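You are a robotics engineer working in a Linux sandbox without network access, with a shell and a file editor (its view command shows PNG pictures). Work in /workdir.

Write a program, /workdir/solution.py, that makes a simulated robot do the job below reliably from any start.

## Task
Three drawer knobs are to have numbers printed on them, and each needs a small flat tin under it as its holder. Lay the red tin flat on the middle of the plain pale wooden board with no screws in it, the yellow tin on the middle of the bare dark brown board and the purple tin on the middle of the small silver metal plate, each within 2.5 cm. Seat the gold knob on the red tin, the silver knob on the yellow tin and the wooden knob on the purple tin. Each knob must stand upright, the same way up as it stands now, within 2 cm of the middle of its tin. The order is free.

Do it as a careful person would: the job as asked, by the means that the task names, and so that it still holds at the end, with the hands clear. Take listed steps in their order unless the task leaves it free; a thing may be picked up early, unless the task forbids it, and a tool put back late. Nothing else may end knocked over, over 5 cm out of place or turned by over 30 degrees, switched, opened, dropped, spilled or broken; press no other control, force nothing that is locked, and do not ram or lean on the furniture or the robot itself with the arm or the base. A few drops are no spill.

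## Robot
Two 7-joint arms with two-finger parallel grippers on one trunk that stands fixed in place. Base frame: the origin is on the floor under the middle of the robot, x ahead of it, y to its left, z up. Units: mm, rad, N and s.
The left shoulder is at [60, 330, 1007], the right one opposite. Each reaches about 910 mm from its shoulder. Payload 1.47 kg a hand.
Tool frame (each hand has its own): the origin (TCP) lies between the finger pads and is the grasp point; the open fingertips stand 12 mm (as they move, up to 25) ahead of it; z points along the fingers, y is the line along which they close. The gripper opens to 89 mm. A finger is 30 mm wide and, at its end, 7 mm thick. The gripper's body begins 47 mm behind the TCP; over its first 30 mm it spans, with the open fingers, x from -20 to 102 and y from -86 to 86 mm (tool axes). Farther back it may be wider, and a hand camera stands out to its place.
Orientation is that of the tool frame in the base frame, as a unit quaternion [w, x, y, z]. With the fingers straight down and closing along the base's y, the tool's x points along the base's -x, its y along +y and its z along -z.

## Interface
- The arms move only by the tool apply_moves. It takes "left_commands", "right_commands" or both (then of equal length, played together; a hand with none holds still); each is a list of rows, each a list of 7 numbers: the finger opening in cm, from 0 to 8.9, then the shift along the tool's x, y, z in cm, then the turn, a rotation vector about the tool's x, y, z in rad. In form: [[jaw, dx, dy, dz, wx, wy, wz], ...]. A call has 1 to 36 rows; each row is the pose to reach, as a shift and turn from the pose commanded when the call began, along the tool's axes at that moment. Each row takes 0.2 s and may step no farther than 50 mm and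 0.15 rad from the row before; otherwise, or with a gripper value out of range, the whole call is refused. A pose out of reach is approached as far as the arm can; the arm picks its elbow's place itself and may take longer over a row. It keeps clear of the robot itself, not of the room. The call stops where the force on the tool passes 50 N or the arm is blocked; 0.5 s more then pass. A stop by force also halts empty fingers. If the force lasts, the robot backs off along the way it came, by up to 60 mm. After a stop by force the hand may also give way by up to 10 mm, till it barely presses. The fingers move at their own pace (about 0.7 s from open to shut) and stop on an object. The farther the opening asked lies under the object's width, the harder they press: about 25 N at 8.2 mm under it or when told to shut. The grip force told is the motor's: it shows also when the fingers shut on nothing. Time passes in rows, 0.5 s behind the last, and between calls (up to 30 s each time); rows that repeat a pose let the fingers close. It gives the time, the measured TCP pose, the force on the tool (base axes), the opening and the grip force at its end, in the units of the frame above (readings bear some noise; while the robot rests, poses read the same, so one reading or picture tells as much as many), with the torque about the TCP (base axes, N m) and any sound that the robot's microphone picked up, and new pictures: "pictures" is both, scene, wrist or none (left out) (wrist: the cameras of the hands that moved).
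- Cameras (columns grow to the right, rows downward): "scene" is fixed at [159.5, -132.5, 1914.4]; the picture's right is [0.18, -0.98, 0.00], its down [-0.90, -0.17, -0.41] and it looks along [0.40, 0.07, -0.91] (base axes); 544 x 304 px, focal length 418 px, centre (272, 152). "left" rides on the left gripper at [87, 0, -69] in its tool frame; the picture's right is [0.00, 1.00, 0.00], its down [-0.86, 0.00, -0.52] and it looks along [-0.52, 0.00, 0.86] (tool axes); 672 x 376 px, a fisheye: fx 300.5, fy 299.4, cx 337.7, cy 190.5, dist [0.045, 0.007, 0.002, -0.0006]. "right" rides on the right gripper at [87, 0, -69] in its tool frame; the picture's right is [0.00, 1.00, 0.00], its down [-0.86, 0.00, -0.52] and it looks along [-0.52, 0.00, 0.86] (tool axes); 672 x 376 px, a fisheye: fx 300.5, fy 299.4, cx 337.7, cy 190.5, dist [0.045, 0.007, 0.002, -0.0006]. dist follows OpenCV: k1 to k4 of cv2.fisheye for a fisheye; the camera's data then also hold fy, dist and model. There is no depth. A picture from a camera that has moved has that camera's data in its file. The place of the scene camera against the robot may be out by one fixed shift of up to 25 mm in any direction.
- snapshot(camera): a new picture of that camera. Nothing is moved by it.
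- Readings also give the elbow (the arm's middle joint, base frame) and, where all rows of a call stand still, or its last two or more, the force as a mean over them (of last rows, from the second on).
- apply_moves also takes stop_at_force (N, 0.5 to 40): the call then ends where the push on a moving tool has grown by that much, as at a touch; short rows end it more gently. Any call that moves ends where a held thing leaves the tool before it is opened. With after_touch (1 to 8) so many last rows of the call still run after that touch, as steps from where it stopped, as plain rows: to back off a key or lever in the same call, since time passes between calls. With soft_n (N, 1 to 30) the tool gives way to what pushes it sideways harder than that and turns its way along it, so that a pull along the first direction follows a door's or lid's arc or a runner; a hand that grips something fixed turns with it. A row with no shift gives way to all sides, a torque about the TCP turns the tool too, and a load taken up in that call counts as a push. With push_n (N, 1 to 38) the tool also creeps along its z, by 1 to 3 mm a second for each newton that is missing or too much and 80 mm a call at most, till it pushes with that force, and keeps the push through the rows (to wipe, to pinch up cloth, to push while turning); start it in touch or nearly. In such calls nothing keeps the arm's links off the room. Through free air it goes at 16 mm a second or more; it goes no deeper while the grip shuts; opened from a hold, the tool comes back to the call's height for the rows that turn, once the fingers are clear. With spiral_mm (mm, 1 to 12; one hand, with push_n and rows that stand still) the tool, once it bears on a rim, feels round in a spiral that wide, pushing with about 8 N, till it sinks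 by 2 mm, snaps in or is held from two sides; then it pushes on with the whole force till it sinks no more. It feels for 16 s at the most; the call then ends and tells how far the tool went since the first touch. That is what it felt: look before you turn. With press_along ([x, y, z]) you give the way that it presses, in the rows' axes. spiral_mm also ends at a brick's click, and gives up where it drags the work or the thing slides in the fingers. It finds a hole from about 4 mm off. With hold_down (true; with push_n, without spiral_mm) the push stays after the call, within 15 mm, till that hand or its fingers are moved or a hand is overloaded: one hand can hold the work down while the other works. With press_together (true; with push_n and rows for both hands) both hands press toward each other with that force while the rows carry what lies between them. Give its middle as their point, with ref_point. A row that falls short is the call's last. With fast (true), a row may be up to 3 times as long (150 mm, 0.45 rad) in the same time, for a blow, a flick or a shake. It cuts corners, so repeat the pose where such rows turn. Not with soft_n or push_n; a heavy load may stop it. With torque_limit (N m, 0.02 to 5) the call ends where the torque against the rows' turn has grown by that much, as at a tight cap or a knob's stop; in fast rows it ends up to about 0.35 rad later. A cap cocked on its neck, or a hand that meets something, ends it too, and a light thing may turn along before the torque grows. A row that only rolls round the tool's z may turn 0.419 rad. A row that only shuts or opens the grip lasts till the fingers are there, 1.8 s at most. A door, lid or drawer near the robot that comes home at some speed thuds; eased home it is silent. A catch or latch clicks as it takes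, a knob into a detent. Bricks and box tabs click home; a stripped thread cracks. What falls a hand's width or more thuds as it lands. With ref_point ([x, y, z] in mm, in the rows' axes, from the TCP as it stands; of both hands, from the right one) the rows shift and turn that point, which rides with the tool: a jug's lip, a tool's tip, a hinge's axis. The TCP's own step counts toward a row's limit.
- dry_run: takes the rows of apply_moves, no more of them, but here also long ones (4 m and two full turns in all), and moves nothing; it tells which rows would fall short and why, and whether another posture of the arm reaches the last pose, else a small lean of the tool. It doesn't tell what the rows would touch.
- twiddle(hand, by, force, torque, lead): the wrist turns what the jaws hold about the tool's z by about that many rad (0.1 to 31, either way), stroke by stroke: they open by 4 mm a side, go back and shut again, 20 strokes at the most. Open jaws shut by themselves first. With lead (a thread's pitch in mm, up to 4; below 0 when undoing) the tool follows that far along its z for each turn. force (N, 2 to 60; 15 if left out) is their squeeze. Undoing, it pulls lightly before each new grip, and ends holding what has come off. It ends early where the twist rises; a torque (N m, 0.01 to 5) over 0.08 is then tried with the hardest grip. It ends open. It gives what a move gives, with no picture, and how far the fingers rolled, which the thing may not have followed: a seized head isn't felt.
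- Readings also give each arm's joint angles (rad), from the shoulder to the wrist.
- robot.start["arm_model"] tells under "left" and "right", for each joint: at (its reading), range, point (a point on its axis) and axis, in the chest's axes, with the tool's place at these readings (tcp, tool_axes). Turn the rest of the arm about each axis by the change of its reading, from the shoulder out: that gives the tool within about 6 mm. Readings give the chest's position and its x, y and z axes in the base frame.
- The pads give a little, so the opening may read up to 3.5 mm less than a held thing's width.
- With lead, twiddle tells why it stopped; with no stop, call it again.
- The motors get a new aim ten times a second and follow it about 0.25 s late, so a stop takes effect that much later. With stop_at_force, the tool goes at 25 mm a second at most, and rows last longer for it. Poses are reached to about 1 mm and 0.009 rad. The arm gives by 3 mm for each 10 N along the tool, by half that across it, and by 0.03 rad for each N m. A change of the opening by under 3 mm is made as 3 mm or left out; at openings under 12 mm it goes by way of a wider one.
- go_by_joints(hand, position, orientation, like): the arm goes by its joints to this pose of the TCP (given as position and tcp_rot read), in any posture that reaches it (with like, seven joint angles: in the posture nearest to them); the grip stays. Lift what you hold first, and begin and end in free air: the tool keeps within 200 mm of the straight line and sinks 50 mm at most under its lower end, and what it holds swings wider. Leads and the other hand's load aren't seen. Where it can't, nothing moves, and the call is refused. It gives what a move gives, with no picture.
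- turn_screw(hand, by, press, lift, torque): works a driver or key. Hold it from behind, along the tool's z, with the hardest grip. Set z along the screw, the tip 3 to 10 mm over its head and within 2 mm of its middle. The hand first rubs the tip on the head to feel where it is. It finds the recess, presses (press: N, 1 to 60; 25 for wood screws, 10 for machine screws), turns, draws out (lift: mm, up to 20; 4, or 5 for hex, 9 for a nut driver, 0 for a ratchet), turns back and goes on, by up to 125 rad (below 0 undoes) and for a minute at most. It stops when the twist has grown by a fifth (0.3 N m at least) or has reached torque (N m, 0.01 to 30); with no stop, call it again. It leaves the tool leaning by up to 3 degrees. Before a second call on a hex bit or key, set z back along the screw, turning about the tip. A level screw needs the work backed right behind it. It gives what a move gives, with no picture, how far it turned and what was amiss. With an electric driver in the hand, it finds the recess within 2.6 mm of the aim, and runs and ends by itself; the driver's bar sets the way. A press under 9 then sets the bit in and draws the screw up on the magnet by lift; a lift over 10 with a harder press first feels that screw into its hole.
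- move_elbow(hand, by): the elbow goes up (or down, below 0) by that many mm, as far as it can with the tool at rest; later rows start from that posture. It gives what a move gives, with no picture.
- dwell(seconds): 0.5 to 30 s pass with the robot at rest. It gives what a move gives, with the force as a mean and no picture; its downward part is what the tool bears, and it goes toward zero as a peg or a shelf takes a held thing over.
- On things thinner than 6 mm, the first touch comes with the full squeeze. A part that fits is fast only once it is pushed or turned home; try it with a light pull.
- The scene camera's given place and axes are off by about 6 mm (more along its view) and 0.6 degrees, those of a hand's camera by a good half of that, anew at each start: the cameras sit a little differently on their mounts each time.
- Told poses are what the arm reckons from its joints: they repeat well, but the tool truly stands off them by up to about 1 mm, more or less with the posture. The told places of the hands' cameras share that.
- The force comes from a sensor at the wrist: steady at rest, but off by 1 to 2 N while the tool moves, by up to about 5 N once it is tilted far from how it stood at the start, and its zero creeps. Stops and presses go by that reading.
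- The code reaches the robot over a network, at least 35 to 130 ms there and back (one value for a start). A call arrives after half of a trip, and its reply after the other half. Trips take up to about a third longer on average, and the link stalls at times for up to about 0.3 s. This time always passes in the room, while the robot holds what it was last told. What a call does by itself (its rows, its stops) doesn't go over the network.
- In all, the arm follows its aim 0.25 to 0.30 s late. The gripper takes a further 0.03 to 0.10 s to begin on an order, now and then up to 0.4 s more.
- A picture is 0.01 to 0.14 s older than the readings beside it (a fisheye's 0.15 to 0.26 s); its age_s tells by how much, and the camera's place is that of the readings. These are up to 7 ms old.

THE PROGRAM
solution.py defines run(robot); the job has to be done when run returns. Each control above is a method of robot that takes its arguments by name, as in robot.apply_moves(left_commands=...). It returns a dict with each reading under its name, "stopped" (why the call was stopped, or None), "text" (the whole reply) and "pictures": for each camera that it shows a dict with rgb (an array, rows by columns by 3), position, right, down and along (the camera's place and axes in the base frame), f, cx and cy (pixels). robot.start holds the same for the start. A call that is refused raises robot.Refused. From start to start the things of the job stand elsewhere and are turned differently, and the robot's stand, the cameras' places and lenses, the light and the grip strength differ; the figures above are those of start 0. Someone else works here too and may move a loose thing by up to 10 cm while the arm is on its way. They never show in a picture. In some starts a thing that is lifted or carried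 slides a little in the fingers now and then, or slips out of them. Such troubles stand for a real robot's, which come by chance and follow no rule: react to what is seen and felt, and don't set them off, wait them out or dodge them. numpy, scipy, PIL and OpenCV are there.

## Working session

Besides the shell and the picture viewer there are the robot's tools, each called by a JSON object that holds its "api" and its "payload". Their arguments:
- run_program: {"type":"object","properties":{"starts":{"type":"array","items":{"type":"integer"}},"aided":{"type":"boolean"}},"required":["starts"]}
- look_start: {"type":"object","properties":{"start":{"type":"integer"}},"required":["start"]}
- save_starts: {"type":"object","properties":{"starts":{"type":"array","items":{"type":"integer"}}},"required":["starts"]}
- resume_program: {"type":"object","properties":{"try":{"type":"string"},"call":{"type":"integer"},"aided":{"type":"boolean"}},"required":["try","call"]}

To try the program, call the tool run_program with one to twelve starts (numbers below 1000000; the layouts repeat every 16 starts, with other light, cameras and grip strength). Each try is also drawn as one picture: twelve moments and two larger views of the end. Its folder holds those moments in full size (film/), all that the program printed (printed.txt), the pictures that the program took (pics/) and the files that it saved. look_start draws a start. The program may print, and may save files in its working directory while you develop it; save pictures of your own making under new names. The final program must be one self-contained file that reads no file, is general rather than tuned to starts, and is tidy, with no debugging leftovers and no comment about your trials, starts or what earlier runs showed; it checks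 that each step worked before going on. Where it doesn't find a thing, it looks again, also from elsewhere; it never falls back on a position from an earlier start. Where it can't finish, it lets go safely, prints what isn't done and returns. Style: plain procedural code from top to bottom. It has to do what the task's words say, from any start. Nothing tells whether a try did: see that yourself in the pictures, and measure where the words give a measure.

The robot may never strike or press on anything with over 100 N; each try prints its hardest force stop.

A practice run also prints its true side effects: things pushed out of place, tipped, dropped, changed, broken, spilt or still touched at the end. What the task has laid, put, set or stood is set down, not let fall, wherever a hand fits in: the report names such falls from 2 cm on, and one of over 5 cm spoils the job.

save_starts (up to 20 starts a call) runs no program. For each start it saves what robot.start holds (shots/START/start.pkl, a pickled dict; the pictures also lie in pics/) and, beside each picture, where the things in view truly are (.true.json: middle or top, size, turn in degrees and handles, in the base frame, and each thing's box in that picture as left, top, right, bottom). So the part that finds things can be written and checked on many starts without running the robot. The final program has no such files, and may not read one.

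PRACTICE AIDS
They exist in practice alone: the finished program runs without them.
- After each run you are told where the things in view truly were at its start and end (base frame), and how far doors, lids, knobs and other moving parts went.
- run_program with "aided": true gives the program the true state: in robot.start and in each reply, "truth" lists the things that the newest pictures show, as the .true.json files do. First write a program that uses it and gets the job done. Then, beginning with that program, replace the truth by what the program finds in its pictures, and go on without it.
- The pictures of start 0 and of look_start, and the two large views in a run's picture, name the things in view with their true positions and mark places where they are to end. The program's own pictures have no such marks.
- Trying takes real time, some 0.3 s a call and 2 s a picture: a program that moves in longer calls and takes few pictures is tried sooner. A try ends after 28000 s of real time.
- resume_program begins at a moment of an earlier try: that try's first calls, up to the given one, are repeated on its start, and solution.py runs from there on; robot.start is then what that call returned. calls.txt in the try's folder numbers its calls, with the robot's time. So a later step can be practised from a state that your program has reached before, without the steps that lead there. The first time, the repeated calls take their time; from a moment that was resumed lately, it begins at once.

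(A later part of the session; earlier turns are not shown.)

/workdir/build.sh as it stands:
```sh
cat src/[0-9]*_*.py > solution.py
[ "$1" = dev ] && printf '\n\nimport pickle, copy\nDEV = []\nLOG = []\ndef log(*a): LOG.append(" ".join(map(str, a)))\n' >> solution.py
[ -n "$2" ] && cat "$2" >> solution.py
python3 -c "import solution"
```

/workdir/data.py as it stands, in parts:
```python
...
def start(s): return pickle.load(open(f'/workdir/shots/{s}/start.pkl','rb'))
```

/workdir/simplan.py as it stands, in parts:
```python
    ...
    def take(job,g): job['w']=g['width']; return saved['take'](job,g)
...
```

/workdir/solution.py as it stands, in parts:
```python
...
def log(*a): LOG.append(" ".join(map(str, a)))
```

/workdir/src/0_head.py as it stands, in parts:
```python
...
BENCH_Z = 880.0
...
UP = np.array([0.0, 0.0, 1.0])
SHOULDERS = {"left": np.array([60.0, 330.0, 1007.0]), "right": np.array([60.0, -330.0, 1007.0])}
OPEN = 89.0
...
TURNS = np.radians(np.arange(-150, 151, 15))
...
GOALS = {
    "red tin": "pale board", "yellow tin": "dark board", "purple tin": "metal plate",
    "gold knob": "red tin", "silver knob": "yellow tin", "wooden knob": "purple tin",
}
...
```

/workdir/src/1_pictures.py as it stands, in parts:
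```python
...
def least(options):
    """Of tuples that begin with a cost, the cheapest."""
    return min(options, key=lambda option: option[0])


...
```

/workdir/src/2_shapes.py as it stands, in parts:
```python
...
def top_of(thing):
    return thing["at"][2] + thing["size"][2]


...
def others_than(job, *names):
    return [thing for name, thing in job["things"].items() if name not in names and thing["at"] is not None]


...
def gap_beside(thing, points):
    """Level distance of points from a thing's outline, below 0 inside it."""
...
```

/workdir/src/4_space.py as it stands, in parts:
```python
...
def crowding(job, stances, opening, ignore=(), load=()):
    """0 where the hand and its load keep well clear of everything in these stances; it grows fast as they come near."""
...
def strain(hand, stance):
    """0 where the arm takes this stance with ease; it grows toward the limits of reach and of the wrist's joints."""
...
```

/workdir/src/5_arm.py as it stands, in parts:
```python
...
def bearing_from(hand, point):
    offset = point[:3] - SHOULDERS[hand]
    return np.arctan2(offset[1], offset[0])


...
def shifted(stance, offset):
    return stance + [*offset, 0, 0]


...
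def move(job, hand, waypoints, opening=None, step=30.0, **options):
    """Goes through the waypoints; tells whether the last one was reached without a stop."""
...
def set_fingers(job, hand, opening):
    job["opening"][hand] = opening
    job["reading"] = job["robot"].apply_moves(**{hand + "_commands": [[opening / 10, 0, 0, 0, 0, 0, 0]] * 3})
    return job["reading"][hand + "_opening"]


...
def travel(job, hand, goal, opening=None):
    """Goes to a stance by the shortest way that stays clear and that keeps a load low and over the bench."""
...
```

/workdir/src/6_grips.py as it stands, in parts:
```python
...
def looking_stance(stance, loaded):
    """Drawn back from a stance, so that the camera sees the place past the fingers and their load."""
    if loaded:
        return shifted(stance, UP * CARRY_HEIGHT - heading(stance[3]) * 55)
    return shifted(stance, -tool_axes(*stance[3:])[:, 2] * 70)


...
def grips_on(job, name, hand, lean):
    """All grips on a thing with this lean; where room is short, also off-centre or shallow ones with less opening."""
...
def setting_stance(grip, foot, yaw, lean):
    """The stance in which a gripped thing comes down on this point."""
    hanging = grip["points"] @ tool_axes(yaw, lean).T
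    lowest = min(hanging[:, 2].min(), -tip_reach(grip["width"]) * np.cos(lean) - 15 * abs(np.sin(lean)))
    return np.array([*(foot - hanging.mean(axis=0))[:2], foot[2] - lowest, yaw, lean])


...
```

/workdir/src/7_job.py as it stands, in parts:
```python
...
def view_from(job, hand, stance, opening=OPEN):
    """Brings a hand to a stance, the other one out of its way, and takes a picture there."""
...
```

```bash
cd /workdir && cat src/7_job.py; cat dev.py simplan.py
```

```text
# ---------------------------------------------------------------- looking

def view_from(job, hand, stance, opening=OPEN):
    """Brings a hand to a stance, the other one out of its way, and takes a picture there."""
    if job["working"] not in (None, hand):
        travel(job, job["working"], rest_stance(job["working"]))
    job["working"] = hand
    travel(job, hand, stance, opening)
    return take_view(job, hand)


def survey(job):
    """Pictures the bench's front strip from above, each time from other spots; finds the things and maps the free space."""
    depth, shift = ((180, 0), (130, 55), (210, -55))[job["surveys"] % 3]
    job["surveys"] += 1
    views = []
    for along in np.linspace(450, -450, 7) * (-1 if job["working"] == "right" else 1) + shift:
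        spot = bench_point(job, depth, along)
        hand = min(SHOULDERS, key=lambda side: np.linalg.norm(spot - SHOULDERS[side]))
        job["tag"] = ("survey", None)
        views.append(view_from(job, hand, high_stance(job, hand, spot)))
    unseen = [name for name, thing in job["things"].items()
              if not (thing["fallen"] and thing["at"] is not None or locate(job, name, views, 0.15 if thing["fallen"] else 0.35))]
    map_free_space(job, views)
    log("survey: unseen", unseen, "q", [round(float(t["quality"]), 2) for t in job["things"].values()])
    for name in unseen:
        thing = job["things"][name]
        if thing["at"] is None or locate(job, name, views, 0.55, span=None):
            continue
        job["tag"] = ("close", name)
        if thing["kind"] == "board":
            thing["at"] = None
        else:
            thing["fallen"] = True


# ---------------------------------------------------------------- taking and setting down

def holds(job):
    load = job["load"]
    return load is not None and job["reading"][load["hand"] + "_opening"] > load["width"] - 6


def take(job, grip):
    """From its looking stance, lowers the open fingers round a thing, shuts them on it and lifts it."""
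    hand, stance, thing = grip["hand"], grip["stance"], job["things"][grip["name"]]
    above = shifted(stance, UP * 35)
    if not move(job, hand, [above], grip["opening"], step=15):
        return False
    move(job, hand, [stance], step=5, stop_at_force=6)
    width = set_fingers(job, hand, 0) if stance_of(job, hand)[2] < stance[2] + 6 else 0
    if width < 8 or not thing["fallen"] and abs(width - grip["width"]) > 4:
        log("   no grip", width, stance_of(job, hand) - stance)
        set_fingers(job, hand, grip["opening"])
        move(job, hand, [above], step=10)
        thing["fallen"] = True
        return False
    job["load"] = dict(grip, width=width)
    return move(job, hand, [shifted(stance, UP * CARRY_HEIGHT)], step=8) and holds(job)


def lower(job, stance):
    """Lowers the load toward a stance; tells whether it was felt to come to rest while still held."""
    hand = job["load"]["hand"]
    for _ in range(2):
        if move(job, hand, [shifted(stance, -UP * 6)], step=1.5, stop_at_force=2.5) or not holds(job):
            return False
        log("   set", np.round(np.degrees(stance[3:])), np.round(stance_of(job, hand) - stance, 1)[:3], job["reading"][hand + "_wrist_force"])
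        if stance_of(job, hand)[2] < stance[2] + 3:
            break
    return True


def let_go(job, foot):
    """Opens the fingers over this point and draws them up clear."""
    load, job["load"] = job["load"], None
    stance, thing = stance_of(job, load["hand"]), job["things"][load["name"]]
    thing.update(at=foot, yaw=thing["yaw"] + stance[3] - load["stance"][3], lying=None)
    set_fingers(job, load["hand"], min(load["width"] + 20, OPEN))
    move(job, load["hand"], [shifted(stance, UP * 35)], step=8)


def free_hand(job):
    """After a failed step: a load that is still held is set down where it was taken; either way it has to be looked at."""
    load = job["load"]
    if holds(job):
        travel(job, load["hand"], shifted(load["stance"], UP * CARRY_HEIGHT))
    if holds(job):
        here = stance_of(job, load["hand"])
        lower(job, shifted(here, UP * (load["stance"][2] - here[2])))
    job["things"][load["name"]]["fallen"] = True
    let_go(job, np.array([*stance_of(job, load["hand"])[:2], BENCH_Z]))


# ---------------------------------------------------------------- the job

def pick(job, name):
    """Looks at a thing from close by, following it if it has been moved, and takes it."""
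    thing, support = job["things"][name], job["things"][GOALS[name]]
    for _ in range(4):
        grip, expected = best_grip(job, name, middle_of_top(support)), thing["at"]
        log("plan", name, grip["hand"], round(grip["cost"]), np.round(np.degrees(grip["stance"][3:])), grip["opening"])
        job["tag"] = ("pick", name)
        if not locate(job, name, [view_from(job, grip["hand"], looking_stance(grip["stance"], False), grip["opening"])], 0.55):
            return False
        grips = [each for each in grips_on(job, name, grip["hand"], grip["stance"][4])
                 if abs(each["stance"][3] - stance_of(job, grip["hand"])[3]) < 0.22]
        if grips and np.linalg.norm(thing["at"] - expected) < 12:
            return take(job, least((each["cost"], each) for each in grips)[1])
        log("   MOVED", name, expected, thing["at"])
    return False


def place(job, name):
    """Carries the load to its support, looks where that is now, sets the load on its middle and looks at the result."""
    thing, support, hand = job["things"][name], job["things"][GOALS[name]], job["load"]["hand"]
    for _ in range(4):
        stance, expected = best_setting(job, job["load"], middle_of_top(support))[1], support["at"]
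        job["tag"] = ("place", GOALS[name])
        if not (travel(job, hand, looking_stance(stance, True)) and holds(job) and locate(job, GOALS[name], [take_view(job, hand)], 0.55)):
            return False
        if np.linalg.norm(support["at"] - expected) < 20:
            break
        log("   MOVED", GOALS[name], expected, support["at"])
    else:
        return False
    foot = middle_of_top(support)
    stance = setting_stance(job["load"], foot, *stance[3:])
    if not (move(job, hand, [shifted(stance, UP * CARRY_HEIGHT)], step=12) and lower(job, stance)):
        return False
    let_go(job, foot)
    move(job, hand, [looking_stance(stance, False)], step=15)
    job["tag"] = ("check", name)
    thing["fallen"] = not locate(job, name, [take_view(job, hand)], 0.5) or np.linalg.norm(thing["at"] - foot) > 9
    return not thing["fallen"]


def stand_up(job, name):
    """Looks how a fallen thing lies and, unless it is upright, turns it toward upright on a bare spot of the bench."""
    thing = job["things"][name]
    job["tag"] = ("around", name)
    if not fit_pose(job, name, [view_from(job, hand, stance) for hand, stance in stances_around(job, thing["at"])]):
        log("   no pose", thing["quality"])
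        thing["at"] = None
        return False
    up = thing["lying"][1][:, 2]
    log("   pose", name, np.round(thing["lying"][0]), "tilt", round(np.degrees(np.arccos(up[2]))), "q", round(thing["quality"], 2))
    if up[2] > np.cos(np.radians(8 if thing["kind"] == "tin" else 25)):
        thing.update(fallen=False, lying=None)
        return True
    options = []
    for hand in SHOULDERS:
        cost, spot, yaw = turning_place(job, name, hand)
        for lean in np.linspace(*LEAN_LIMITS, 10):
            for grip in grips_on(job, name, hand, lean):
                wanted = lean + np.arctan2(up @ heading(grip["stance"][3]), up[2])
                final = np.clip(wanted, *LEAN_LIMITS)
                options.append((cost + grip["cost"] + 200 * abs(wanted - final), grip, spot, yaw, final))
    cost, grip, spot, yaw, final = least(options)
    log("   turn", grip["hand"], round(cost), round(grip["cost"]), np.round(np.degrees([*grip["stance"][3:], yaw, final])), spot.round())
    stance = setting_stance(grip, spot, yaw, final)
    job["tag"] = ("turn", name)
    view_from(job, grip["hand"], looking_stance(grip["stance"], False), grip["opening"])
    if not (take(job, grip) and travel(job, grip["hand"], shifted(stance, UP * CARRY_HEIGHT)) and lower(job, stance)):
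        return False
    let_go(job, spot)
    return True


def is_done(job, name):
    thing, support = job["things"][name], job["things"][GOALS[name]]
    if thing["at"] is None or support["at"] is None or thing["fallen"] or support["fallen"]:
        return False
    miss = thing["at"] - middle_of_top(support)
    return np.linalg.norm(miss[:2]) < (17 if thing["kind"] == "tin" else 13) and abs(miss[2]) < 4


def is_due(job, name):
    """Whether a thing is yet to be moved, is known where it is, and has its support ready."""
    support = GOALS[name]
    ready = is_done(job, support) if support in GOALS else job["things"][support]["at"] is not None
    return ready and job["things"][name]["at"] is not None and not is_done(job, name)


def stack_all(job):
    """Moves what is due, and surveys after any failed step and at the end, till a survey shows all in place."""
    tries = dict.fromkeys(GOALS, 0)
    survey(job)
    while job["surveys"] < 12 and not all(is_done(job, name) for name in GOALS):
        while due := [name for name in GOALS if is_due(job, name) and tries[name] < 12]:
            name = due[0]
            tries[name] += 1
            if not (stand_up(job, name) if job["things"][name]["fallen"] else pick(job, name) and place(job, name)):
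                log("   FAILED", name, job["tag"], job["reading"]["stopped"], [job["reading"][h + "_opening"] for h in SHOULDERS])
                if job["load"]:
                    free_hand(job)
                break
        survey(job)


def run(robot):
    scene = dict(robot.start["pictures"]["scene"])
    scene["colours"] = log_colours(scene["rgb"])
    scene["colours"] -= bench_colour(scene["colours"])
    inward, edge = find_front_edge(scene)
    job = {
        "robot": robot, "reading": robot.start, "inward": inward, "edge": edge, "surveys": 0,
        "things": {name: dict(spec, solid=solid_of(spec), at=None, yaw=0.0, fallen=False, lying=None) for name, spec in THINGS.items()},
        "posture": {}, "working": None, "load": None, "opening": dict.fromkeys(SHOULDERS, OPEN), "bench colour": {},
        "brightest": {hand: robot.start["pictures"][hand]["rgb"].max(axis=2) for hand in SHOULDERS},
    }
    map_free_space(job, [])
    try:
        for hand in SHOULDERS:
            start, rest = stance_of(job, hand), rest_stance(hand)
            move(job, hand, [shifted(start, UP * (rest[2] - start[2])), rest])
            job["posture"][hand] = job["reading"][hand + "_joint angles"]
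        stack_all(job)
        travel(job, job["working"], rest_stance(job["working"]))
        log("done:", [name for name in GOALS if not is_done(job, name)])
    finally:
        pickle.dump(DEV, open("dev.pkl", "wb"))
        open("log.txt", "w").write("\n".join(LOG))
import pickle,numpy as np,cv2,importlib,sys
import solution as S
def load(run): return pickle.load(open(f'/workdir/runs/{run}/dev.pkl','rb'))
class Fake:
    def __init__(s,d): s.d=d
    def snapshot(s,camera): return dict(pictures={camera:s.d['view']},truth=s.d['truth'])
def view_of(job,d):
    job['robot']=Fake(d); job['reading']=d['reading']; job['load']=d['load']
    v=S.take_view(job,d['hand']); S.DEV.clear(); return v
def fresh(n,t={}): return dict(S.THINGS[n],solid=S.solid_of(S.THINGS[n]),at=t.get('at'),yaw=t.get('yaw',0.),fallen=t.get('fallen',False),lying=t.get('lying'))
def things_of(d): return {n:fresh(n,t) for n,t in d['things'].items()}
def new_job(run):
    v=None
    import json
    cam=json.load(open(f'/workdir/runs/{run}/pics/000_scene.json')); cam={k:(np.array(x) if isinstance(x,list) else x) for k,x in cam.items()}
    cam['rgb']=cv2.imread(f'/workdir/runs/{run}/pics/000_scene.png')[:,:,::-1]
    c=S.log_colours(cam['rgb']); cam['colours']=c-S.bench_colour(c)
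    job={'bench colour':{},'things':{n:fresh(n) for n,sp in S.THINGS.items()},'load':None}
    job['inward'],job['edge']=S.find_front_edge(cam); job['scene']=cam
    job['brightest']={h:cv2.imread(f'/workdir/runs/{run}/pics/000_{h}.png').max(2) for h in ('left','right')}
    return job
import glob,os,json
LABEL=lambda n:{"pale board":"trim board","dark board":"walnut board","metal plate":"aluminum plate","wooden knob":"knob"}.get(n,"seed tin" if "tin" in n else "spare drawer knob")
def true_of(d,n,guess=None):
    same=[t for t in d['truth'] if t['name']==LABEL(n)]
    g=guess if guess is not None else d['things'][n]['at']
    if d['load'] and d['load']['name']==n: g=np.array(d['reading'][d['hand']+'_position'])
    if not same: return None
    t=min(same,key=lambda t:np.linalg.norm(np.array(t['centre'][:2])-g[:2]))
    if np.linalg.norm(np.array(t['centre'][:2])-g[:2])>60: return None
    return dict(S.THINGS[n],at=np.array([*t['centre'][:2],t['foot_top_z'][0]]),yaw=np.radians(t['yaw']+(90 if 'tin' in n else 0)),tilt=t['tilt'])
RUNS=sorted(p.split('/')[-2] for p in glob.glob('/workdir/runs/*/dev.pkl'))
def nsurvey(D): return min(7,next(i for i,d in enumerate(D) if d['tag'][0]!='survey'))
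from dev import *
import copy
np.set_printoptions(precision=1,suppress=True,linewidth=200)
def clutter(run):
    D=load(run); T={t['name']:t for d in D[:nsurvey(D)] for t in d['truth']}
    a,b=np.array(T['wipes tub']['centre'][:2]),np.array(T['paper towel roll']['centre'][:2])
    ang=np.arctan2(*(a-b)[::-1])-np.arctan2(135,20); R=np.array([[np.cos(ang),-np.sin(ang)],[np.sin(ang),np.cos(ang)]])
    def dist(P):
        q=np.concatenate([(P[...,:2]-b)@R+[810,-85],P[...,2:]-880],-1); o={}
        def comb(e,u): return np.hypot(np.maximum(e,0),np.maximum(u,0))+np.minimum(np.maximum(e,u),0)
        def cyl(x,y,r,h): return comb(np.hypot(q[...,0]-x,q[...,1]-y)-r,q[...,2]-h)
        def box(x,y,l,w,h,yaw): return S.gap_to(dict(kind='b',at=np.array([x,y,0.]),size=(l,w,h),yaw=np.radians(yaw)),q)
        def cap(p0,p1,r):
            p0,p1=np.array(p0,float),np.array(p1,float); t=np.clip((q-p0)@(p1-p0)/((p1-p0)@(p1-p0)),0,1); return np.linalg.norm(q-p0-t[...,None]*(p1-p0),axis=-1)-r
        o=dict(roll=cyl(810,-85,56,270),wipes=cyl(830,50,56,255),block=box(775,150,90,40,90,-85),spackle=box(860,250,120,100,110,-80),bottle=cyl(820,480,32,215),
          sponge=box(800,375,110,70,40,0),bit=cap((713,-172,227),(760,-192,227),4),chuck=cap((765,-195,227),(800,-208,227),23),drill=cap((810,-211,227),(920,-250,227),34),
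          batt=box(860,-230,76,116,62,-110),batt2=box(830,-400,76,116,62,8),charger=box(840,-560,150,120,70,0),screws=box(600,-720,90,200,120,0))
        return o
    return dist
def simulate(run,verbose=False):
    D=load(run); job=new_job(run); N=nsurvey(D); V=[view_of(job,d) for d in D[:N]]; job['load']=None
    job['things']=things_of(D[N])
    S.map_free_space(job,V); dist=clutter(run)
    job.update(opening=dict(left=89.,right=89.),working=None,reading={**{h+'_opening':89. for h in S.SHOULDERS},**{h+'_joint angles':[1]*7 for h in S.SHOULDERS}})
    st={h:S.rest_stance(h) for h in S.SHOULDERS}; worst={}
    def move(job,hand,wps,opening=None,step=30,**k0):
        if opening is not None: job['opening'][hand]=job['reading'][hand+'_opening']=opening
        ss=S.steps_along([st[hand],*wps],6); st[hand]=wps[-1]
        balls=np.array(S.HAND_BALLS+S.finger_balls(job['reading'][hand+'_opening'])+[(*p,0) for p in S.load_points(job,hand)])
        C=np.array([s[:3]+balls[:,:3]@S.tool_axes(*s[3:]).T for s in ss])
        o={k:(v-balls[:,3]).min() for k,v in dist(C).items()}
        for n,t in job['things'].items():
            if n!=job['cur'] and not (n in (S.GOALS.get(job['cur']),S.GOALS.get(S.GOALS.get(job['cur'])))): o[n]=(S.gap_to(t,C)-balls[:,3]).min()+5
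        k=min(o,key=o.get); key=(job['cur'],job['phase']); sr=max(S.strain(hand,s) for s in ss)
        if key not in worst or o[k]<worst[key][0]: worst[key]=(o[k],k)
        if sr>40: worst[(job['cur'],job['phase']+' STRAIN')]=(-sr,'')
        if job['load']: job['hmax']=max(job.get('hmax',0),C[:,len(balls)-len(S.load_points(job,hand)):,2].min(1).max()-880)
        if k0.get('stop_at_force')==2.5: st[hand]=S.shifted(st[hand],S.UP*6); return False
        return True
    def set_fingers(job,hand,o):
        job['opening'][hand]=o; job['reading'][hand+'_opening']=job['w'] if o==0 else o; job['reading'][hand+'_gripper_force']=job['reading'][hand+'_wrist_force']=0; return job['reading'][hand+'_opening']
    saved={k:getattr(S,k) for k in('move','set_fingers','stance_of','hand_pose','locate','take_view','take')}
    def take(job,g): job['w']=g['width']; return saved['take'](job,g)
    S.take=take
    S.move=move; S.set_fingers=set_fingers; S.stance_of=lambda j,h:st[h]; S.hand_pose=lambda j,h:(st[h][:3],S.tool_axes(*st[h][3:])); S.locate=lambda *a,**k:True; S.take_view=lambda *a:None
    S.LOG.clear(); hs=[]
    for name in S.GOALS:
        job['cur']=name; job['phase']='pick'; job['hmax']=0
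        assert S.pick(job,name); job['phase']='place'; assert S.place(job,name); hs.append(int(job['hmax']))
    for k,v in saved.items(): setattr(S,k,v)
    print(run,'carry',hs,'|',' ; '.join('%s %s %.0f %s'%(*k,*v) for k,v in worst.items() if v[0]<14))
    if verbose: print('\n'.join(S.LOG))
    return job
if __name__=='__main__':
    for run in RUNS:
        if len(sys.argv)<2 or any(run.startswith(a) for a in sys.argv[1:]): simulate(run,len(sys.argv)==2 and 'start' in sys.argv[1])
```

```bash
cd /workdir && sed -i "s/dict(kind='b',at=np.array(\[x,y,0.\])/dict(kind='b',fallen=False,at=np.array([x,y,0.])/" simplan.py && sh build.sh dev && time python3 simplan.py 009_ 008_ && nproc
```

```text
008_start0 carry [50, 45, 40, 65, 59, 46] | 
008_start11 carry [50, 45, 40, 64, 59, 46] | purple tin place STRAIN -40 
008_start2 carry [50, 45, 32, 64, 59, 46] | 
008_start21 carry [50, 45, 32, 65, 59, 46] | 
008_start23 carry [50, 45, 32, 64, 59, 46] | 
008_start30 carry [50, 45, 32, 64, 59, 46] | 
008_start6 carry [50, 45, 32, 64, 59, 46] | 
008_start8 carry [50, 45, 32, 64, 59, 46] | 
009_start33 carry [50, 45, 32, 64, 59, 46] | 
009_start35 carry [50, 45, 32, 64, 59, 46] | 
009_start36 carry [65, 45, 32, 64, 59, 46] | 
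009_start42 carry [50, 45, 32, 65, 59, 46] | 
009_start43 carry [50, 45, 65, 64, 59, 46] | 
009_start44 carry [50, 45, 32, 64, 59, 46] | purple tin pick 14 sponge
009_start45 carry [50, 45, 32, 64, 59, 46] | 
009_start47 carry [50, 45, 32, 64, 59, 46] | 
2
real	1m56.688s
user	1m53.929s
sys	0m3.013s
```

{"api": "run_program", "payload": {"starts": [45,36,59,52], "aided": true}}

```text
start 45: the program ran to its end; ended at 231 s after 122 calls; force stops 0; side effects: none; picture: runs/011_start45/film.png
truly, at the start (base frame, mm): seed tin middle [517.0, 54.0, 887.0], turned 123.0 degrees; trim board middle [643.0, -60.0, 895.0], turned 0.0 degrees; spare drawer knob middle [533.0, -152.0, 894.0], turned 87.0 degrees; seed tin middle [563.0, -454.0, 887.0], turned 104.0 degrees; walnut board middle [660.0, -310.0, 892.0], turned 0.0 degrees; spare drawer knob middle [570.0, -210.0, 894.0], turned 137.0 degrees; seed tin middle [575.0, 393.0, 887.0], turned -16.0 degrees; aluminum plate middle [537.0, 235.0, 886.0], turned -101.0 degrees; knob middle [605.0, 54.0, 893.0], turned 16.0 degrees; cordless drill chuck middle [768.0, -246.0, 1107.0], turned to 0.0 degrees (shut 0.0, open 360.0)
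truly, at the end (base frame, mm): seed tin middle [644.0, -61.0, 917.0], turned 115.0 degrees; trim board middle [643.0, -60.0, 895.0], turned 0.0 degrees; spare drawer knob middle [644.0, -61.0, 938.0], turned 98.0 degrees; seed tin middle [660.0, -310.0, 912.0], turned 61.0 degrees; walnut board middle [660.0, -310.0, 892.0], turned 0.0 degrees; spare drawer knob middle [660.0, -311.0, 933.0], turned 54.0 degrees; seed tin middle [537.0, 236.0, 899.0], turned -101.0 degrees; aluminum plate middle [537.0, 235.0, 886.0], turned -101.0 degrees; knob middle [540.0, 236.0, 919.0], turned 32.0 degrees
truly, parts that move: cordless drill chuck turns from 0 (shut) to 360 (open) degrees: 0 at the start, 0 to 0 on the way, 0 at the end; lawn mower safety bail turns from 0 (shut) to 28 (open) degrees: -0 at the start, -0 to -0 on the way, -0 at the end; cordless drill trigger slides from 0 (shut) to 8 (open) mm: -0 at the start, -0 to -0 on the way, -0 at the end; cordless drill direction switch turns from -28 (shut) to 28 (open) degrees: -28 at the start, -28 to -28 on the way, -28 at the end; deck screw slides from 0 (shut) to 27 (open) mm: 0 at the start, 0 to 0 on the way, 0 at the end

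start 36: the program ran to its end; ended at 285 s after 152 calls; force stops 0; side effects: none; picture: runs/011_start36/film.png
truly, at the start (base frame, mm): seed tin middle [590.0, 78.0, 887.0], turned -92.0 degrees; trim board middle [643.0, -10.0, 895.0], turned 0.0 degrees; spare drawer knob middle [628.0, -141.0, 894.0], turned 37.0 degrees; seed tin middle [519.0, -439.0, 887.0], turned -176.0 degrees; walnut board middle [676.0, -282.0, 892.0], turned 91.0 degrees; spare drawer knob middle [532.0, -226.0, 894.0], turned -129.0 degrees; seed tin middle [649.0, 326.0, 887.0], turned 2.0 degrees; aluminum plate middle [530.0, 240.0, 886.0], turned -13.0 degrees; knob middle [503.0, 151.0, 893.0], turned 36.0 degrees; cordless drill chuck middle [768.0, -196.0, 1107.0], turned to 0.0 degrees (shut 0.0, open 360.0)
truly, at the end (base frame, mm): seed tin middle [643.0, -11.0, 917.0], turned -151.0 degrees; trim board middle [643.0, -10.0, 895.0], turned 0.0 degrees; spare drawer knob middle [643.0, -11.0, 938.0], turned 32.0 degrees; seed tin middle [674.0, -281.0, 912.0], turned 155.0 degrees; walnut board middle [676.0, -282.0, 892.0], turned 91.0 degrees; spare drawer knob middle [673.0, -281.0, 933.0], turned -145.0 degrees; seed tin middle [536.0, 239.0, 899.0], turned -11.0 degrees; aluminum plate middle [530.0, 240.0, 886.0], turned -13.0 degrees; knob middle [536.0, 239.0, 919.0], turned 53.0 degrees
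truly, parts that move: cordless drill chuck turns from 0 (shut) to 360 (open) degrees: 0 at the start, 0 to 0 on the way, 0 at the end; cordless drill trigger slides from 0 (shut) to 8 (open) mm: -0 at the start, -0 to -0 on the way, -0 at the end; cordless drill direction switch turns from -28 (shut) to 28 (open) degrees: -28 at the start, -28 to -28 on the way, -28 at the end; deck screw slides from 0 (shut) to 27 (open) mm: 0 at the start, 0 to 0 on the way, 0 at the end; lawn mower safety bail turns from 0 (shut) to 28 (open) degrees: -0 at the start, -0 to -0 on the way, -0 at the end

start 59: the program ran to its end; ended at 220 s after 118 calls; force stops 0; side effects: none; picture: runs/011_start59/film.png
truly, at the start (base frame, mm): seed tin middle [375.0, 346.0, 887.0], turned 45.0 degrees; trim board middle [533.0, 370.0, 895.0], turned 143.0 degrees; spare drawer knob middle [479.0, 242.0, 894.0], turned 48.0 degrees; seed tin middle [653.0, 78.0, 887.0], turned 172.0 degrees; walnut board middle [744.0, 212.0, 892.0], turned -47.0 degrees; spare drawer knob middle [637.0, 165.0, 894.0], turned -178.0 degrees; seed tin middle [342.0, 668.0, 887.0], turned -48.0 degrees; aluminum plate middle [404.0, 525.0, 886.0], turned 7.0 degrees; knob middle [349.0, 433.0, 893.0], turned 80.0 degrees; wipes tub cap middle [587.0, 587.0, 1103.0], turned -35.0 degrees; wood block middle [477.0, 619.0, 925.0], turned -40.0 degrees; paper towel roll middle [668.0, 477.0, 1015.0], turned 45.0 degrees; cordless drill chuck middle [717.0, 369.0, 1107.0], turned to 0.0 degrees (shut 0.0, open 360.0); wipes tub middle [587.0, 587.0, 975.0], turned -35.0 degrees
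truly, at the end (base frame, mm): seed tin middle [528.0, 372.0, 917.0], turned -115.0 degrees; trim board middle [533.0, 370.0, 895.0], turned 143.0 degrees; spare drawer knob middle [528.0, 373.0, 938.0], turned 124.0 degrees; seed tin middle [744.0, 211.0, 912.0], turned 170.0 degrees; walnut board middle [744.0, 212.0, 892.0], turned -47.0 degrees; spare drawer knob middle [744.0, 210.0, 933.0], turned 142.0 degrees; seed tin middle [403.0, 524.0, 899.0], turned -105.0 degrees; aluminum plate middle [404.0, 525.0, 886.0], turned 7.0 degrees; knob middle [401.0, 523.0, 919.0], turned 103.0 degrees; wipes tub cap middle [587.0, 587.0, 1103.0], turned -35.0 degrees; wood block middle [477.0, 619.0, 925.0], turned -40.0 degrees; wipes tub middle [587.0, 587.0, 975.0], turned -35.0 degrees; paper towel roll middle [668.0, 477.0, 1015.0], turned 45.0 degrees; cordless drill chuck middle [717.0, 369.0, 1107.0], turned to 0.0 degrees (shut 0.0, open 360.0)
truly, parts that move: cordless drill chuck turns from 0 (shut) to 360 (open) degrees: 0 at the start, 0 to 0 on the way, 0 at the end; lawn mower safety bail turns from 0 (shut) to 28 (open) degrees: -0 at the start, -0 to -0 on the way, -0 at the end; cordless drill direction switch turns from -28 (shut) to 28 (open) degrees: -28 at the start, -28 to -28 on the way, -28 at the end; cordless drill trigger slides from 0 (shut) to 8 (open) mm: -0 at the start, -0 to -0 on the way, -0 at the end; counter cupboard door turns from 0 (shut) to 105 (open) degrees: 0 at the start, 0 to 0 on the way, 0 at the end

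start 52: the program ran to its end; ended at 237 s after 124 calls; force stops 0; side effects: none; picture: runs/011_start52/film.png
truly, at the start (base frame, mm): seed tin middle [590.0, 78.0, 887.0], turned -92.0 degrees; trim board middle [643.0, -10.0, 895.0], turned 0.0 degrees; spare drawer knob middle [628.0, -141.0, 894.0], turned 37.0 degrees; seed tin middle [519.0, -439.0, 887.0], turned -176.0 degrees; walnut board middle [676.0, -282.0, 892.0], turned 91.0 degrees; spare drawer knob middle [532.0, -226.0, 894.0], turned -129.0 degrees; seed tin middle [649.0, 326.0, 887.0], turned 2.0 degrees; aluminum plate middle [530.0, 240.0, 886.0], turned -13.0 degrees; knob middle [503.0, 151.0, 893.0], turned 36.0 degrees; cordless drill chuck middle [768.0, -196.0, 1107.0], turned to 0.0 degrees (shut 0.0, open 360.0)
truly, at the end (base frame, mm): seed tin middle [641.0, -9.0, 917.0], turned -121.0 degrees; trim board middle [643.0, -10.0, 895.0], turned 0.0 degrees; spare drawer knob middle [642.0, -7.0, 938.0], turned 17.0 degrees; seed tin middle [675.0, -284.0, 912.0], turned -131.0 degrees; walnut board middle [676.0, -282.0, 892.0], turned 91.0 degrees; spare drawer knob middle [676.0, -284.0, 933.0], turned 164.0 degrees; seed tin middle [529.0, 241.0, 899.0], turned -11.0 degrees; aluminum plate middle [530.0, 240.0, 886.0], turned -13.0 degrees; knob middle [532.0, 242.0, 919.0], turned 49.0 degrees
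truly, parts that move: cordless drill chuck turns from 0 (shut) to 360 (open) degrees: 0 at the start, 0 to 0 on the way, 0 at the end; lawn mower safety bail turns from 0 (shut) to 28 (open) degrees: -0 at the start, -0 to -0 on the way, -0 at the end; cordless drill trigger slides from 0 (shut) to 8 (open) mm: -0 at the start, -0 to -0 on the way, -0 at the end; cordless drill direction switch turns from -28 (shut) to 28 (open) degrees: -28 at the start, -28 to -28 on the way, -28 at the end; deck screw slides from 0 (shut) to 27 (open) mm: 0 at the start, 0 to 0 on the way, 0 at the end
```

```bash
cd /workdir && for r in runs/011_*; do echo "== $r"; cat $r/log.txt; echo; done
```

```text
== runs/011_start36
survey: unseen [] q [0.84, 0.94, 0.72, 0.85, 0.72, 0.79, 0.89, 0.84, 0.63]
plan red tin right 8 [86. 15.] 89.0
   set [29. 15.] [-0.7  0.2  0.4] [0.3, 0.3, 0.3]
plan yellow tin right 7 [ 2. 22.] 89.0
   set [-26.  22.] [ 0.4  0.6 -0.3] [0.3, -0.1, 1.1]
plan purple tin left 6 [ 1. 15.] 89.0
   set [-11.  15.] [0.1 0.1 0.3] [0.7, 0.1, 0.9]
plan gold knob left 2 [-40.  15.] 49
   set [-45.  15.] [ 0.2  0.6 -0.4] [1.0, 0.4, 1.3]
plan silver knob right 2 [12. 22.] 49
   FAILED silver knob ('pick', 'silver knob') stopped in row 4 (right hand): the held thing left the tool; the commanded pose is now the measured one [42.0, 0.0]
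survey: unseen [] q [0.85, 0.96, 0.77, 0.78, 0.87, 0.85, 0.85, 0.99, 0.79]
   pose silver knob [ 539. -228.  897.] tilt 9 q 0.86
plan silver knob right 4 [-33.  30.] 49
   set [-56.  30.] [0.  0.2 0.9] [0.7, -0.3, 0.9]
plan wooden knob left 3 [-22.   8.] 57.5
   set [-11.   8.] [ 0.3 -0.1  0.2] [0.7, 0.2, 0.9]
survey: unseen [] q [0.85, 0.96, 0.73, 0.8, 0.83, 0.78, 0.86, 0.71, 0.7]
done: []
== runs/011_start45
survey: unseen [] q [0.83, 0.94, 0.94, 0.82, 0.84, 0.69, 0.92, 0.84, 0.74]
plan red tin right 5 [33. 15.] 74
   set [25. 15.] [-0.2  0.4  0.1] [-0.3, 0.0, 1.2]
plan yellow tin right 6 [12. 15.] 74
   set [-28.  15.] [0.2 0.6 1. ] [-0.4, 0.2, 0.7]
plan purple tin left 7 [75.  8.] 74
   set [-11.   8.] [ 0.6 -0.3  0.7] [-0.3, 0.9, 0.6]
plan gold knob left 3 [-60.  15.] 49
   set [-49.  15.] [ 0.3 -0.6 -0. ] [0.1, 0.1, 0.5]
plan silver knob right 4 [58. 15.] 49
   set [-28.  15.] [ 0.  -0.  -0.2] [0.1, -0.3, 0.7]
plan wooden knob left 3 [-27.   8.] 57.5
   set [-11.   8.] [-0.1  0.3  0.4] [-0.1, 0.7, 0.3]
survey: unseen [] q [0.86, 0.97, 0.96, 0.78, 0.86, 0.76, 0.85, 0.66, 0.75]
done: []
== runs/011_start52
survey: unseen [] q [0.76, 0.94, 0.78, 0.84, 0.72, 0.75, 0.88, 0.87, 0.69]
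plan red tin right 8 [88.  8.] 89.0
   set [59.  8.] [0.1 0.2 3.8] [-0.1, -0.3, -0.1]
   set [59.  8.] [0.2 0.3 3.8] [-0.4, -0.6, 0.4]
plan yellow tin right 7 [ 6. 22.] 89.0
   set [49. 22.] [ 0.5 -0.4  4.7] [-0.1, -0.8, 0.2]
   set [49. 22.] [ 0.5 -0.4  4.7] [0.1, -0.7, 0.2]
plan purple tin left 6 [ 4. 15.] 89.0
   set [-11.  15.] [0.3 0.  0.2] [-0.2, 0.0, 0.5]
plan gold knob left 2 [-39.  15.] 49
   set [-60.  15.] [ 0.1  0.1 -0.1] [-0.5, 0.1, 0.6]
plan silver knob right 2 [12. 22.] 49
   set [-56.  22.] [-0.1 -0.1  0.1] [-0.2, 0.7, 0.1]
plan wooden knob left 3 [-22.   8.] 57.5
   set [-11.   8.] [ 0.4  0.3 -0.3] [-0.2, 0.1, 0.3]
survey: unseen [] q [0.76, 0.96, 0.87, 0.83, 0.87, 0.76, 0.84, 0.7, 0.77]
done: []
== runs/011_start59
survey: unseen [] q [0.82, 0.95, 0.94, 0.75, 0.78, 0.8, 0.93, 0.87, 0.54]
plan red tin left 9 [133.  30.] 74
   set [-25.  30.] [ 0.1 -0.   0.1] [0.4, -0.7, -0.1]
plan yellow tin left 26 [-7. 30.] 89.0
   set [-10.  30.] [0.5 0.3 0.3] [0.0, -1.1, 0.5]
plan purple tin left 515 [43. 30.] 63
   set [-16.  30.] [-0.1  0.2 -0. ] [0.0, -0.9, -0.3]
plan gold knob left 4 [33. 30.] 49
   set [110.  30.] [0.8 0.  0. ] [-0.3, -0.6, 1.2]
plan silver knob left 4 [29. 30.] 49
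   set [-10.  30.] [-0.5 -0.1 -0.3] [-0.2, -1.3, 0.4]
plan wooden knob left 5 [-41.   8.] 57.5
   set [-16.   8.] [-0.2  0.1  0.3] [0.3, -0.3, 0.4]
survey: unseen [] q [0.86, 0.96, 0.88, 0.86, 0.85, 0.82, 0.88, 0.72, 0.77]
done: []
```

```bash
cd /workdir && cat > exp_drop.py <<'EOF'


# dev only: drops things on their sides, to practise the recovery
_pick, _place = pick, place
DROPPED = set()
def pick(job, name):
    if "rng" not in job:
        job["rng"] = np.random.default_rng(int(job["robot"].start["pictures"]["scene"]["rgb"].sum()))
        names = list(GOALS)
        job["victims"] = [names[job["rng"].integers(3)], names[3 + job["rng"].integers(3)], names[3 + job["rng"].integers(3)]]
        log("VICTIMS", job["victims"])
    if name in DROPPED or name not in job["victims"]:
        return _pick(job, name)
    DROPPED.add(name)
    rng, thing, support = job["rng"], job["things"][name], job["things"][GOALS[name]]
    share = min(rng.uniform(0.2, 1.15), 0.97)
    spot = thing["at"] + share * (support["at"] - thing["at"])
    spot[2] = max([BENCH_Z] + [top_of(o) for o in others_than(job, name) if gap_beside(o, spot) < 35])
    options = []
    for hand in SHOULDERS:
        for lean, final in (np.radians([-35, 60]), np.radians([55, -40])):
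            grip = least((g["cost"], g) for g in grips_on(job, name, hand, lean))[1]
            for yaw in bearing_from(hand, spot) + TURNS:
                stance = shifted(setting_stance(grip, spot, yaw, final), UP * 14)
                options.append((grip["cost"] + crowding(job, [stance, shifted(stance, UP * 30)], 70, [name]) + 4 * strain(hand, stance) + 20 * abs(yaw - grip["stance"][3]), grip, stance))
    cost, grip, stance = least(options)
    if cost > 400:
        log("NO DROP", name, round(cost))
        return _pick(job, name)
    job["tag"] = ("drop", name)
    view_from(job, grip["hand"], looking_stance(grip["stance"], False), grip["opening"])
    if take(job, grip):
        travel(job, grip["hand"], stance)
        set_fingers(job, grip["hand"], min(grip["width"] + 20, OPEN))
        move(job, grip["hand"], [shifted(stance, UP * 40)], step=10)
        set_fingers(job, grip["hand"], 0)
    log("DROPPED", name, spot.round(), round(cost), np.degrees(stance[3:]).round())
    return False

_fit_pose = fit_pose
def fit_pose(job, name, views):
    ok = _fit_pose(job, name, views)
    label = {"wooden knob": "knob"}.get(name, "seed tin" if "tin" in name else "spare drawer knob")
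    same = [t for t in job["truth"] or [] if t["name"] == label]
    if same:
        t = min(same, key=lambda t: np.linalg.norm(np.array(t["centre"][:2]) - job["things"][name]["at"][:2]))
        log("   true", t["centre"], "tilt", t["tilt"])
    return ok
EOF
sh build.sh dev exp_drop.py
```

```text
(no output)
```

{"api": "run_program", "payload": {"starts": [64,65,66,67], "aided": true}}

```text
start 64: the program ran to its end; ended at 734 s after 376 calls; force stops 0; side effects: none; picture: runs/012_start64/film.png
truly, at the start (base frame, mm): seed tin middle [510.0, 80.0, 887.0], turned 0.0 degrees; trim board middle [643.0, 40.0, 895.0], turned 0.0 degrees; spare drawer knob middle [670.0, 134.0, 894.0], turned -10.0 degrees; seed tin middle [612.0, -248.0, 887.0], turned 89.0 degrees; walnut board middle [676.0, -434.0, 892.0], turned -114.0 degrees; spare drawer knob middle [677.0, -178.0, 894.0], turned -53.0 degrees; seed tin middle [636.0, 376.0, 887.0], turned 104.0 degrees; aluminum plate middle [609.0, 271.0, 886.0], turned 61.0 degrees; knob middle [543.0, 168.0, 893.0], turned 99.0 degrees; cordless drill chuck middle [768.0, -146.0, 1107.0], turned to 0.0 degrees (shut 0.0, open 360.0)
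truly, at the end (base frame, mm): seed tin middle [639.0, 40.0, 917.0], turned 34.0 degrees; trim board middle [643.0, 40.0, 895.0], turned 0.0 degrees; spare drawer knob middle [638.0, 39.0, 938.0], turned 16.0 degrees; seed tin middle [676.0, -433.0, 912.0], turned -9.0 degrees; walnut board middle [676.0, -434.0, 892.0], turned -114.0 degrees; spare drawer knob middle [677.0, -432.0, 933.0], turned -27.0 degrees; seed tin middle [609.0, 269.0, 899.0], turned 84.0 degrees; aluminum plate middle [609.0, 271.0, 886.0], turned 61.0 degrees; knob middle [574.0, 105.0, 893.0], turned -85.0 degrees; deck screw middle [600.0, -670.0, 981.0], slid to 0.0 (shut 0.0, open 27.0)
truly, parts that move: cordless drill chuck turns from 0 (shut) to 360 (open) degrees: 0 at the start, 0 to 0 on the way, 0 at the end; deck screw slides from 0 (shut) to 27 (open) mm: 0 at the start, 0 to 0 on the way, 0 at the end; cordless drill direction switch turns from -28 (shut) to 28 (open) degrees: -28 at the start, -28 to -28 on the way, -28 at the end; cordless drill trigger slides from 0 (shut) to 8 (open) mm: -0 at the start, -0 to -0 on the way, -0 at the end; lawn mower safety bail turns from 0 (shut) to 28 (open) degrees: -0 at the start, -0 to -0 on the way, -0 at the end; heat gun trigger slides from 0 (shut) to 8 (open) mm: -0 at the start, -0 to -0 on the way, -0 at the end

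start 65: the program ran to its end; ended at 944 s after 409 calls; force stops 0; side effects: none; picture: runs/012_start65/film.png
truly, at the start (base frame, mm): seed tin middle [535.0, -63.0, 887.0], turned -98.0 degrees; trim board middle [652.0, 46.0, 895.0], turned 89.0 degrees; spare drawer knob middle [543.0, -185.0, 894.0], turned 131.0 degrees; seed tin middle [533.0, -445.0, 887.0], turned 36.0 degrees; walnut board middle [655.0, -299.0, 892.0], turned -87.0 degrees; spare drawer knob middle [509.0, -287.0, 894.0], turned -54.0 degrees; seed tin middle [600.0, 216.0, 887.0], turned -24.0 degrees; aluminum plate middle [583.0, 352.0, 886.0], turned 171.0 degrees; knob middle [507.0, 67.0, 893.0], turned -161.0 degrees; cordless drill chuck middle [768.0, -246.0, 1107.0], turned to 0.0 degrees (shut 0.0, open 360.0); wood block middle [775.0, 100.0, 925.0], turned -85.0 degrees
truly, at the end (base frame, mm): seed tin middle [657.0, 60.0, 917.0], turned -133.0 degrees; trim board middle [652.0, 46.0, 895.0], turned 89.0 degrees; spare drawer knob middle [656.0, 60.0, 938.0], turned 116.0 degrees; seed tin middle [655.0, -300.0, 912.0], turned 33.0 degrees; walnut board middle [655.0, -299.0, 892.0], turned -87.0 degrees; spare drawer knob middle [655.0, -301.0, 933.0], turned 150.0 degrees; seed tin middle [583.0, 351.0, 899.0], turned -43.0 degrees; aluminum plate middle [583.0, 352.0, 886.0], turned 171.0 degrees; knob middle [583.0, 349.0, 919.0], turned -38.0 degrees
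truly, parts that move: cordless drill chuck turns from 0 (shut) to 360 (open) degrees: 0 at the start, 0 to 0 on the way, 0 at the end; lawn mower safety bail turns from 0 (shut) to 28 (open) degrees: -0 at the start, -0 to -0 on the way, -0 at the end; cordless drill direction switch turns from -28 (shut) to 28 (open) degrees: -28 at the start, -28 to -28 on the way, -28 at the end; deck screw slides from 0 (shut) to 27 (open) mm: 0 at the start, 0 to 0 on the way, 0 at the end; cordless drill trigger slides from 0 (shut) to 8 (open) mm: -0 at the start, -0 to -0 on the way, -0 at the end

start 66: the program ran to its end; ended at 518 s after 271 calls; force stops 0; side effects: none; picture: runs/012_start66/film.png
truly, at the start (base frame, mm): seed tin middle [468.0, 104.0, 887.0], turned 141.0 degrees; trim board middle [593.0, -10.0, 895.0], turned 0.0 degrees; spare drawer knob middle [480.0, -90.0, 894.0], turned 0.0 degrees; seed tin middle [458.0, -302.0, 887.0], turned 152.0 degrees; walnut board middle [605.0, -281.0, 892.0], turned -58.0 degrees; spare drawer knob middle [544.0, -120.0, 894.0], turned 21.0 degrees; seed tin middle [522.0, 275.0, 887.0], turned 91.0 degrees; aluminum plate middle [600.0, 170.0, 886.0], turned 0.0 degrees; knob middle [643.0, 102.0, 893.0], turned 165.0 degrees; cordless drill chuck middle [718.0, -196.0, 1107.0], turned to 0.0 degrees (shut 0.0, open 360.0); wood block middle [725.0, 150.0, 925.0], turned -85.0 degrees; wipes tub cap middle [780.0, 50.0, 1103.0], turned -80.0 degrees; wipes tub middle [780.0, 50.0, 975.0], turned -80.0 degrees
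truly, at the end (base frame, mm): seed tin middle [580.0, -10.0, 917.0], turned 106.0 degrees; trim board middle [593.0, -10.0, 895.0], turned 0.0 degrees; spare drawer knob middle [580.0, -11.0, 938.0], turned -10.0 degrees; seed tin middle [605.0, -283.0, 912.0], turned 95.0 degrees; walnut board middle [605.0, -281.0, 892.0], turned -59.0 degrees; spare drawer knob middle [604.0, -283.0, 933.0], turned 5.0 degrees; seed tin middle [600.0, 169.0, 899.0], turned 73.0 degrees; aluminum plate middle [600.0, 170.0, 886.0], turned 0.0 degrees; knob middle [602.0, 169.0, 919.0], turned -129.0 degrees; cordless drill chuck middle [718.0, -196.0, 1107.0], turned to 0.0 degrees (shut 0.0, open 360.0); deck screw middle [550.0, -720.0, 981.0], slid to 0.0 (shut 0.0, open 27.0)
truly, parts that move: cordless drill chuck turns from 0 (shut) to 360 (open) degrees: 0 at the start, 0 to 0 on the way, 0 at the end; deck screw slides from 0 (shut) to 27 (open) mm: 0 at the start, 0 to 0 on the way, 0 at the end; cordless drill trigger slides from 0 (shut) to 8 (open) mm: -0 at the start, -0 to -0 on the way, -0 at the end; cordless drill direction switch turns from -28 (shut) to 28 (open) degrees: -28 at the start, -28 to -28 on the way, -28 at the end; counter cupboard door turns from 0 (shut) to 105 (open) degrees: 0 at the start, 0 to 0 on the way, 0 at the end; lawn mower safety bail turns from 0 (shut) to 28 (open) degrees: -0 at the start, -0 to -0 on the way, -0 at the end

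start 67: the program ran to its end; ended at 732 s after 373 calls; force stops 0; side effects: my knob on the floor; my knob was dropped, not set down; picture: runs/012_start67/film.png
truly, at the start (base frame, mm): seed tin middle [460.0, 30.0, 887.0], turned 0.0 degrees; trim board middle [593.0, -10.0, 895.0], turned 0.0 degrees; spare drawer knob middle [549.0, -112.0, 894.0], turned -38.0 degrees; seed tin middle [460.0, -298.0, 887.0], turned -147.0 degrees; walnut board middle [600.0, -294.0, 892.0], turned 88.0 degrees; spare drawer knob middle [616.0, -148.0, 894.0], turned 19.0 degrees; seed tin middle [636.0, 295.0, 887.0], turned 41.0 degrees; aluminum plate middle [601.0, 145.0, 886.0], turned -73.0 degrees; knob middle [480.0, 194.0, 893.0], turned 15.0 degrees; cordless drill chuck middle [718.0, -196.0, 1107.0], turned to 0.0 degrees (shut 0.0, open 360.0); paper towel roll middle [760.0, -85.0, 1015.0], turned 0.0 degrees; wood block middle [725.0, 150.0, 925.0], turned -85.0 degrees; wipes tub cap middle [780.0, 50.0, 1103.0], turned -80.0 degrees; cordless drill trigger middle [793.0, -224.0, 1056.0], slid to -0.0 (shut 0.0, open 8.0)
truly, at the end (base frame, mm): seed tin middle [593.0, -10.0, 917.0], turned 45.0 degrees; trim board middle [594.0, -10.0, 895.0], turned 0.0 degrees; spare drawer knob middle [593.0, -11.0, 938.0], turned 1.0 degrees; seed tin middle [599.0, -295.0, 912.0], turned -161.0 degrees; walnut board middle [600.0, -294.0, 892.0], turned 88.0 degrees; spare drawer knob middle [599.0, -296.0, 933.0], turned 5.0 degrees; seed tin middle [601.0, 146.0, 899.0], turned -64.0 degrees; aluminum plate middle [601.0, 145.0, 886.0], turned -73.0 degrees; cordless drill chuck middle [718.0, -196.0, 1107.0], turned to 0.0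 degrees (shut 0.0, open 360.0); deck screw middle [550.0, -720.0, 981.0], slid to 0.0 (shut 0.0, open 27.0)
truly, parts that move: cordless drill chuck turns from 0 (shut) to 360 (open) degrees: 0 at the start, 0 to 0 on the way, 0 at the end; cordless drill trigger slides from 0 (shut) to 8 (open) mm: -0 at the start, -0 to -0 on the way, -0 at the end; deck screw slides from 0 (shut) to 27 (open) mm: 0 at the start, 0 to 0 on the way, 0 at the end; cordless drill direction switch turns from -28 (shut) to 28 (open) degrees: -28 at the start, -28 to -28 on the way, -28 at the end; lawn mower safety bail turns from 0 (shut) to 28 (open) degrees: -0 at the start, -0 to -0 on the way, -0 at the end
```

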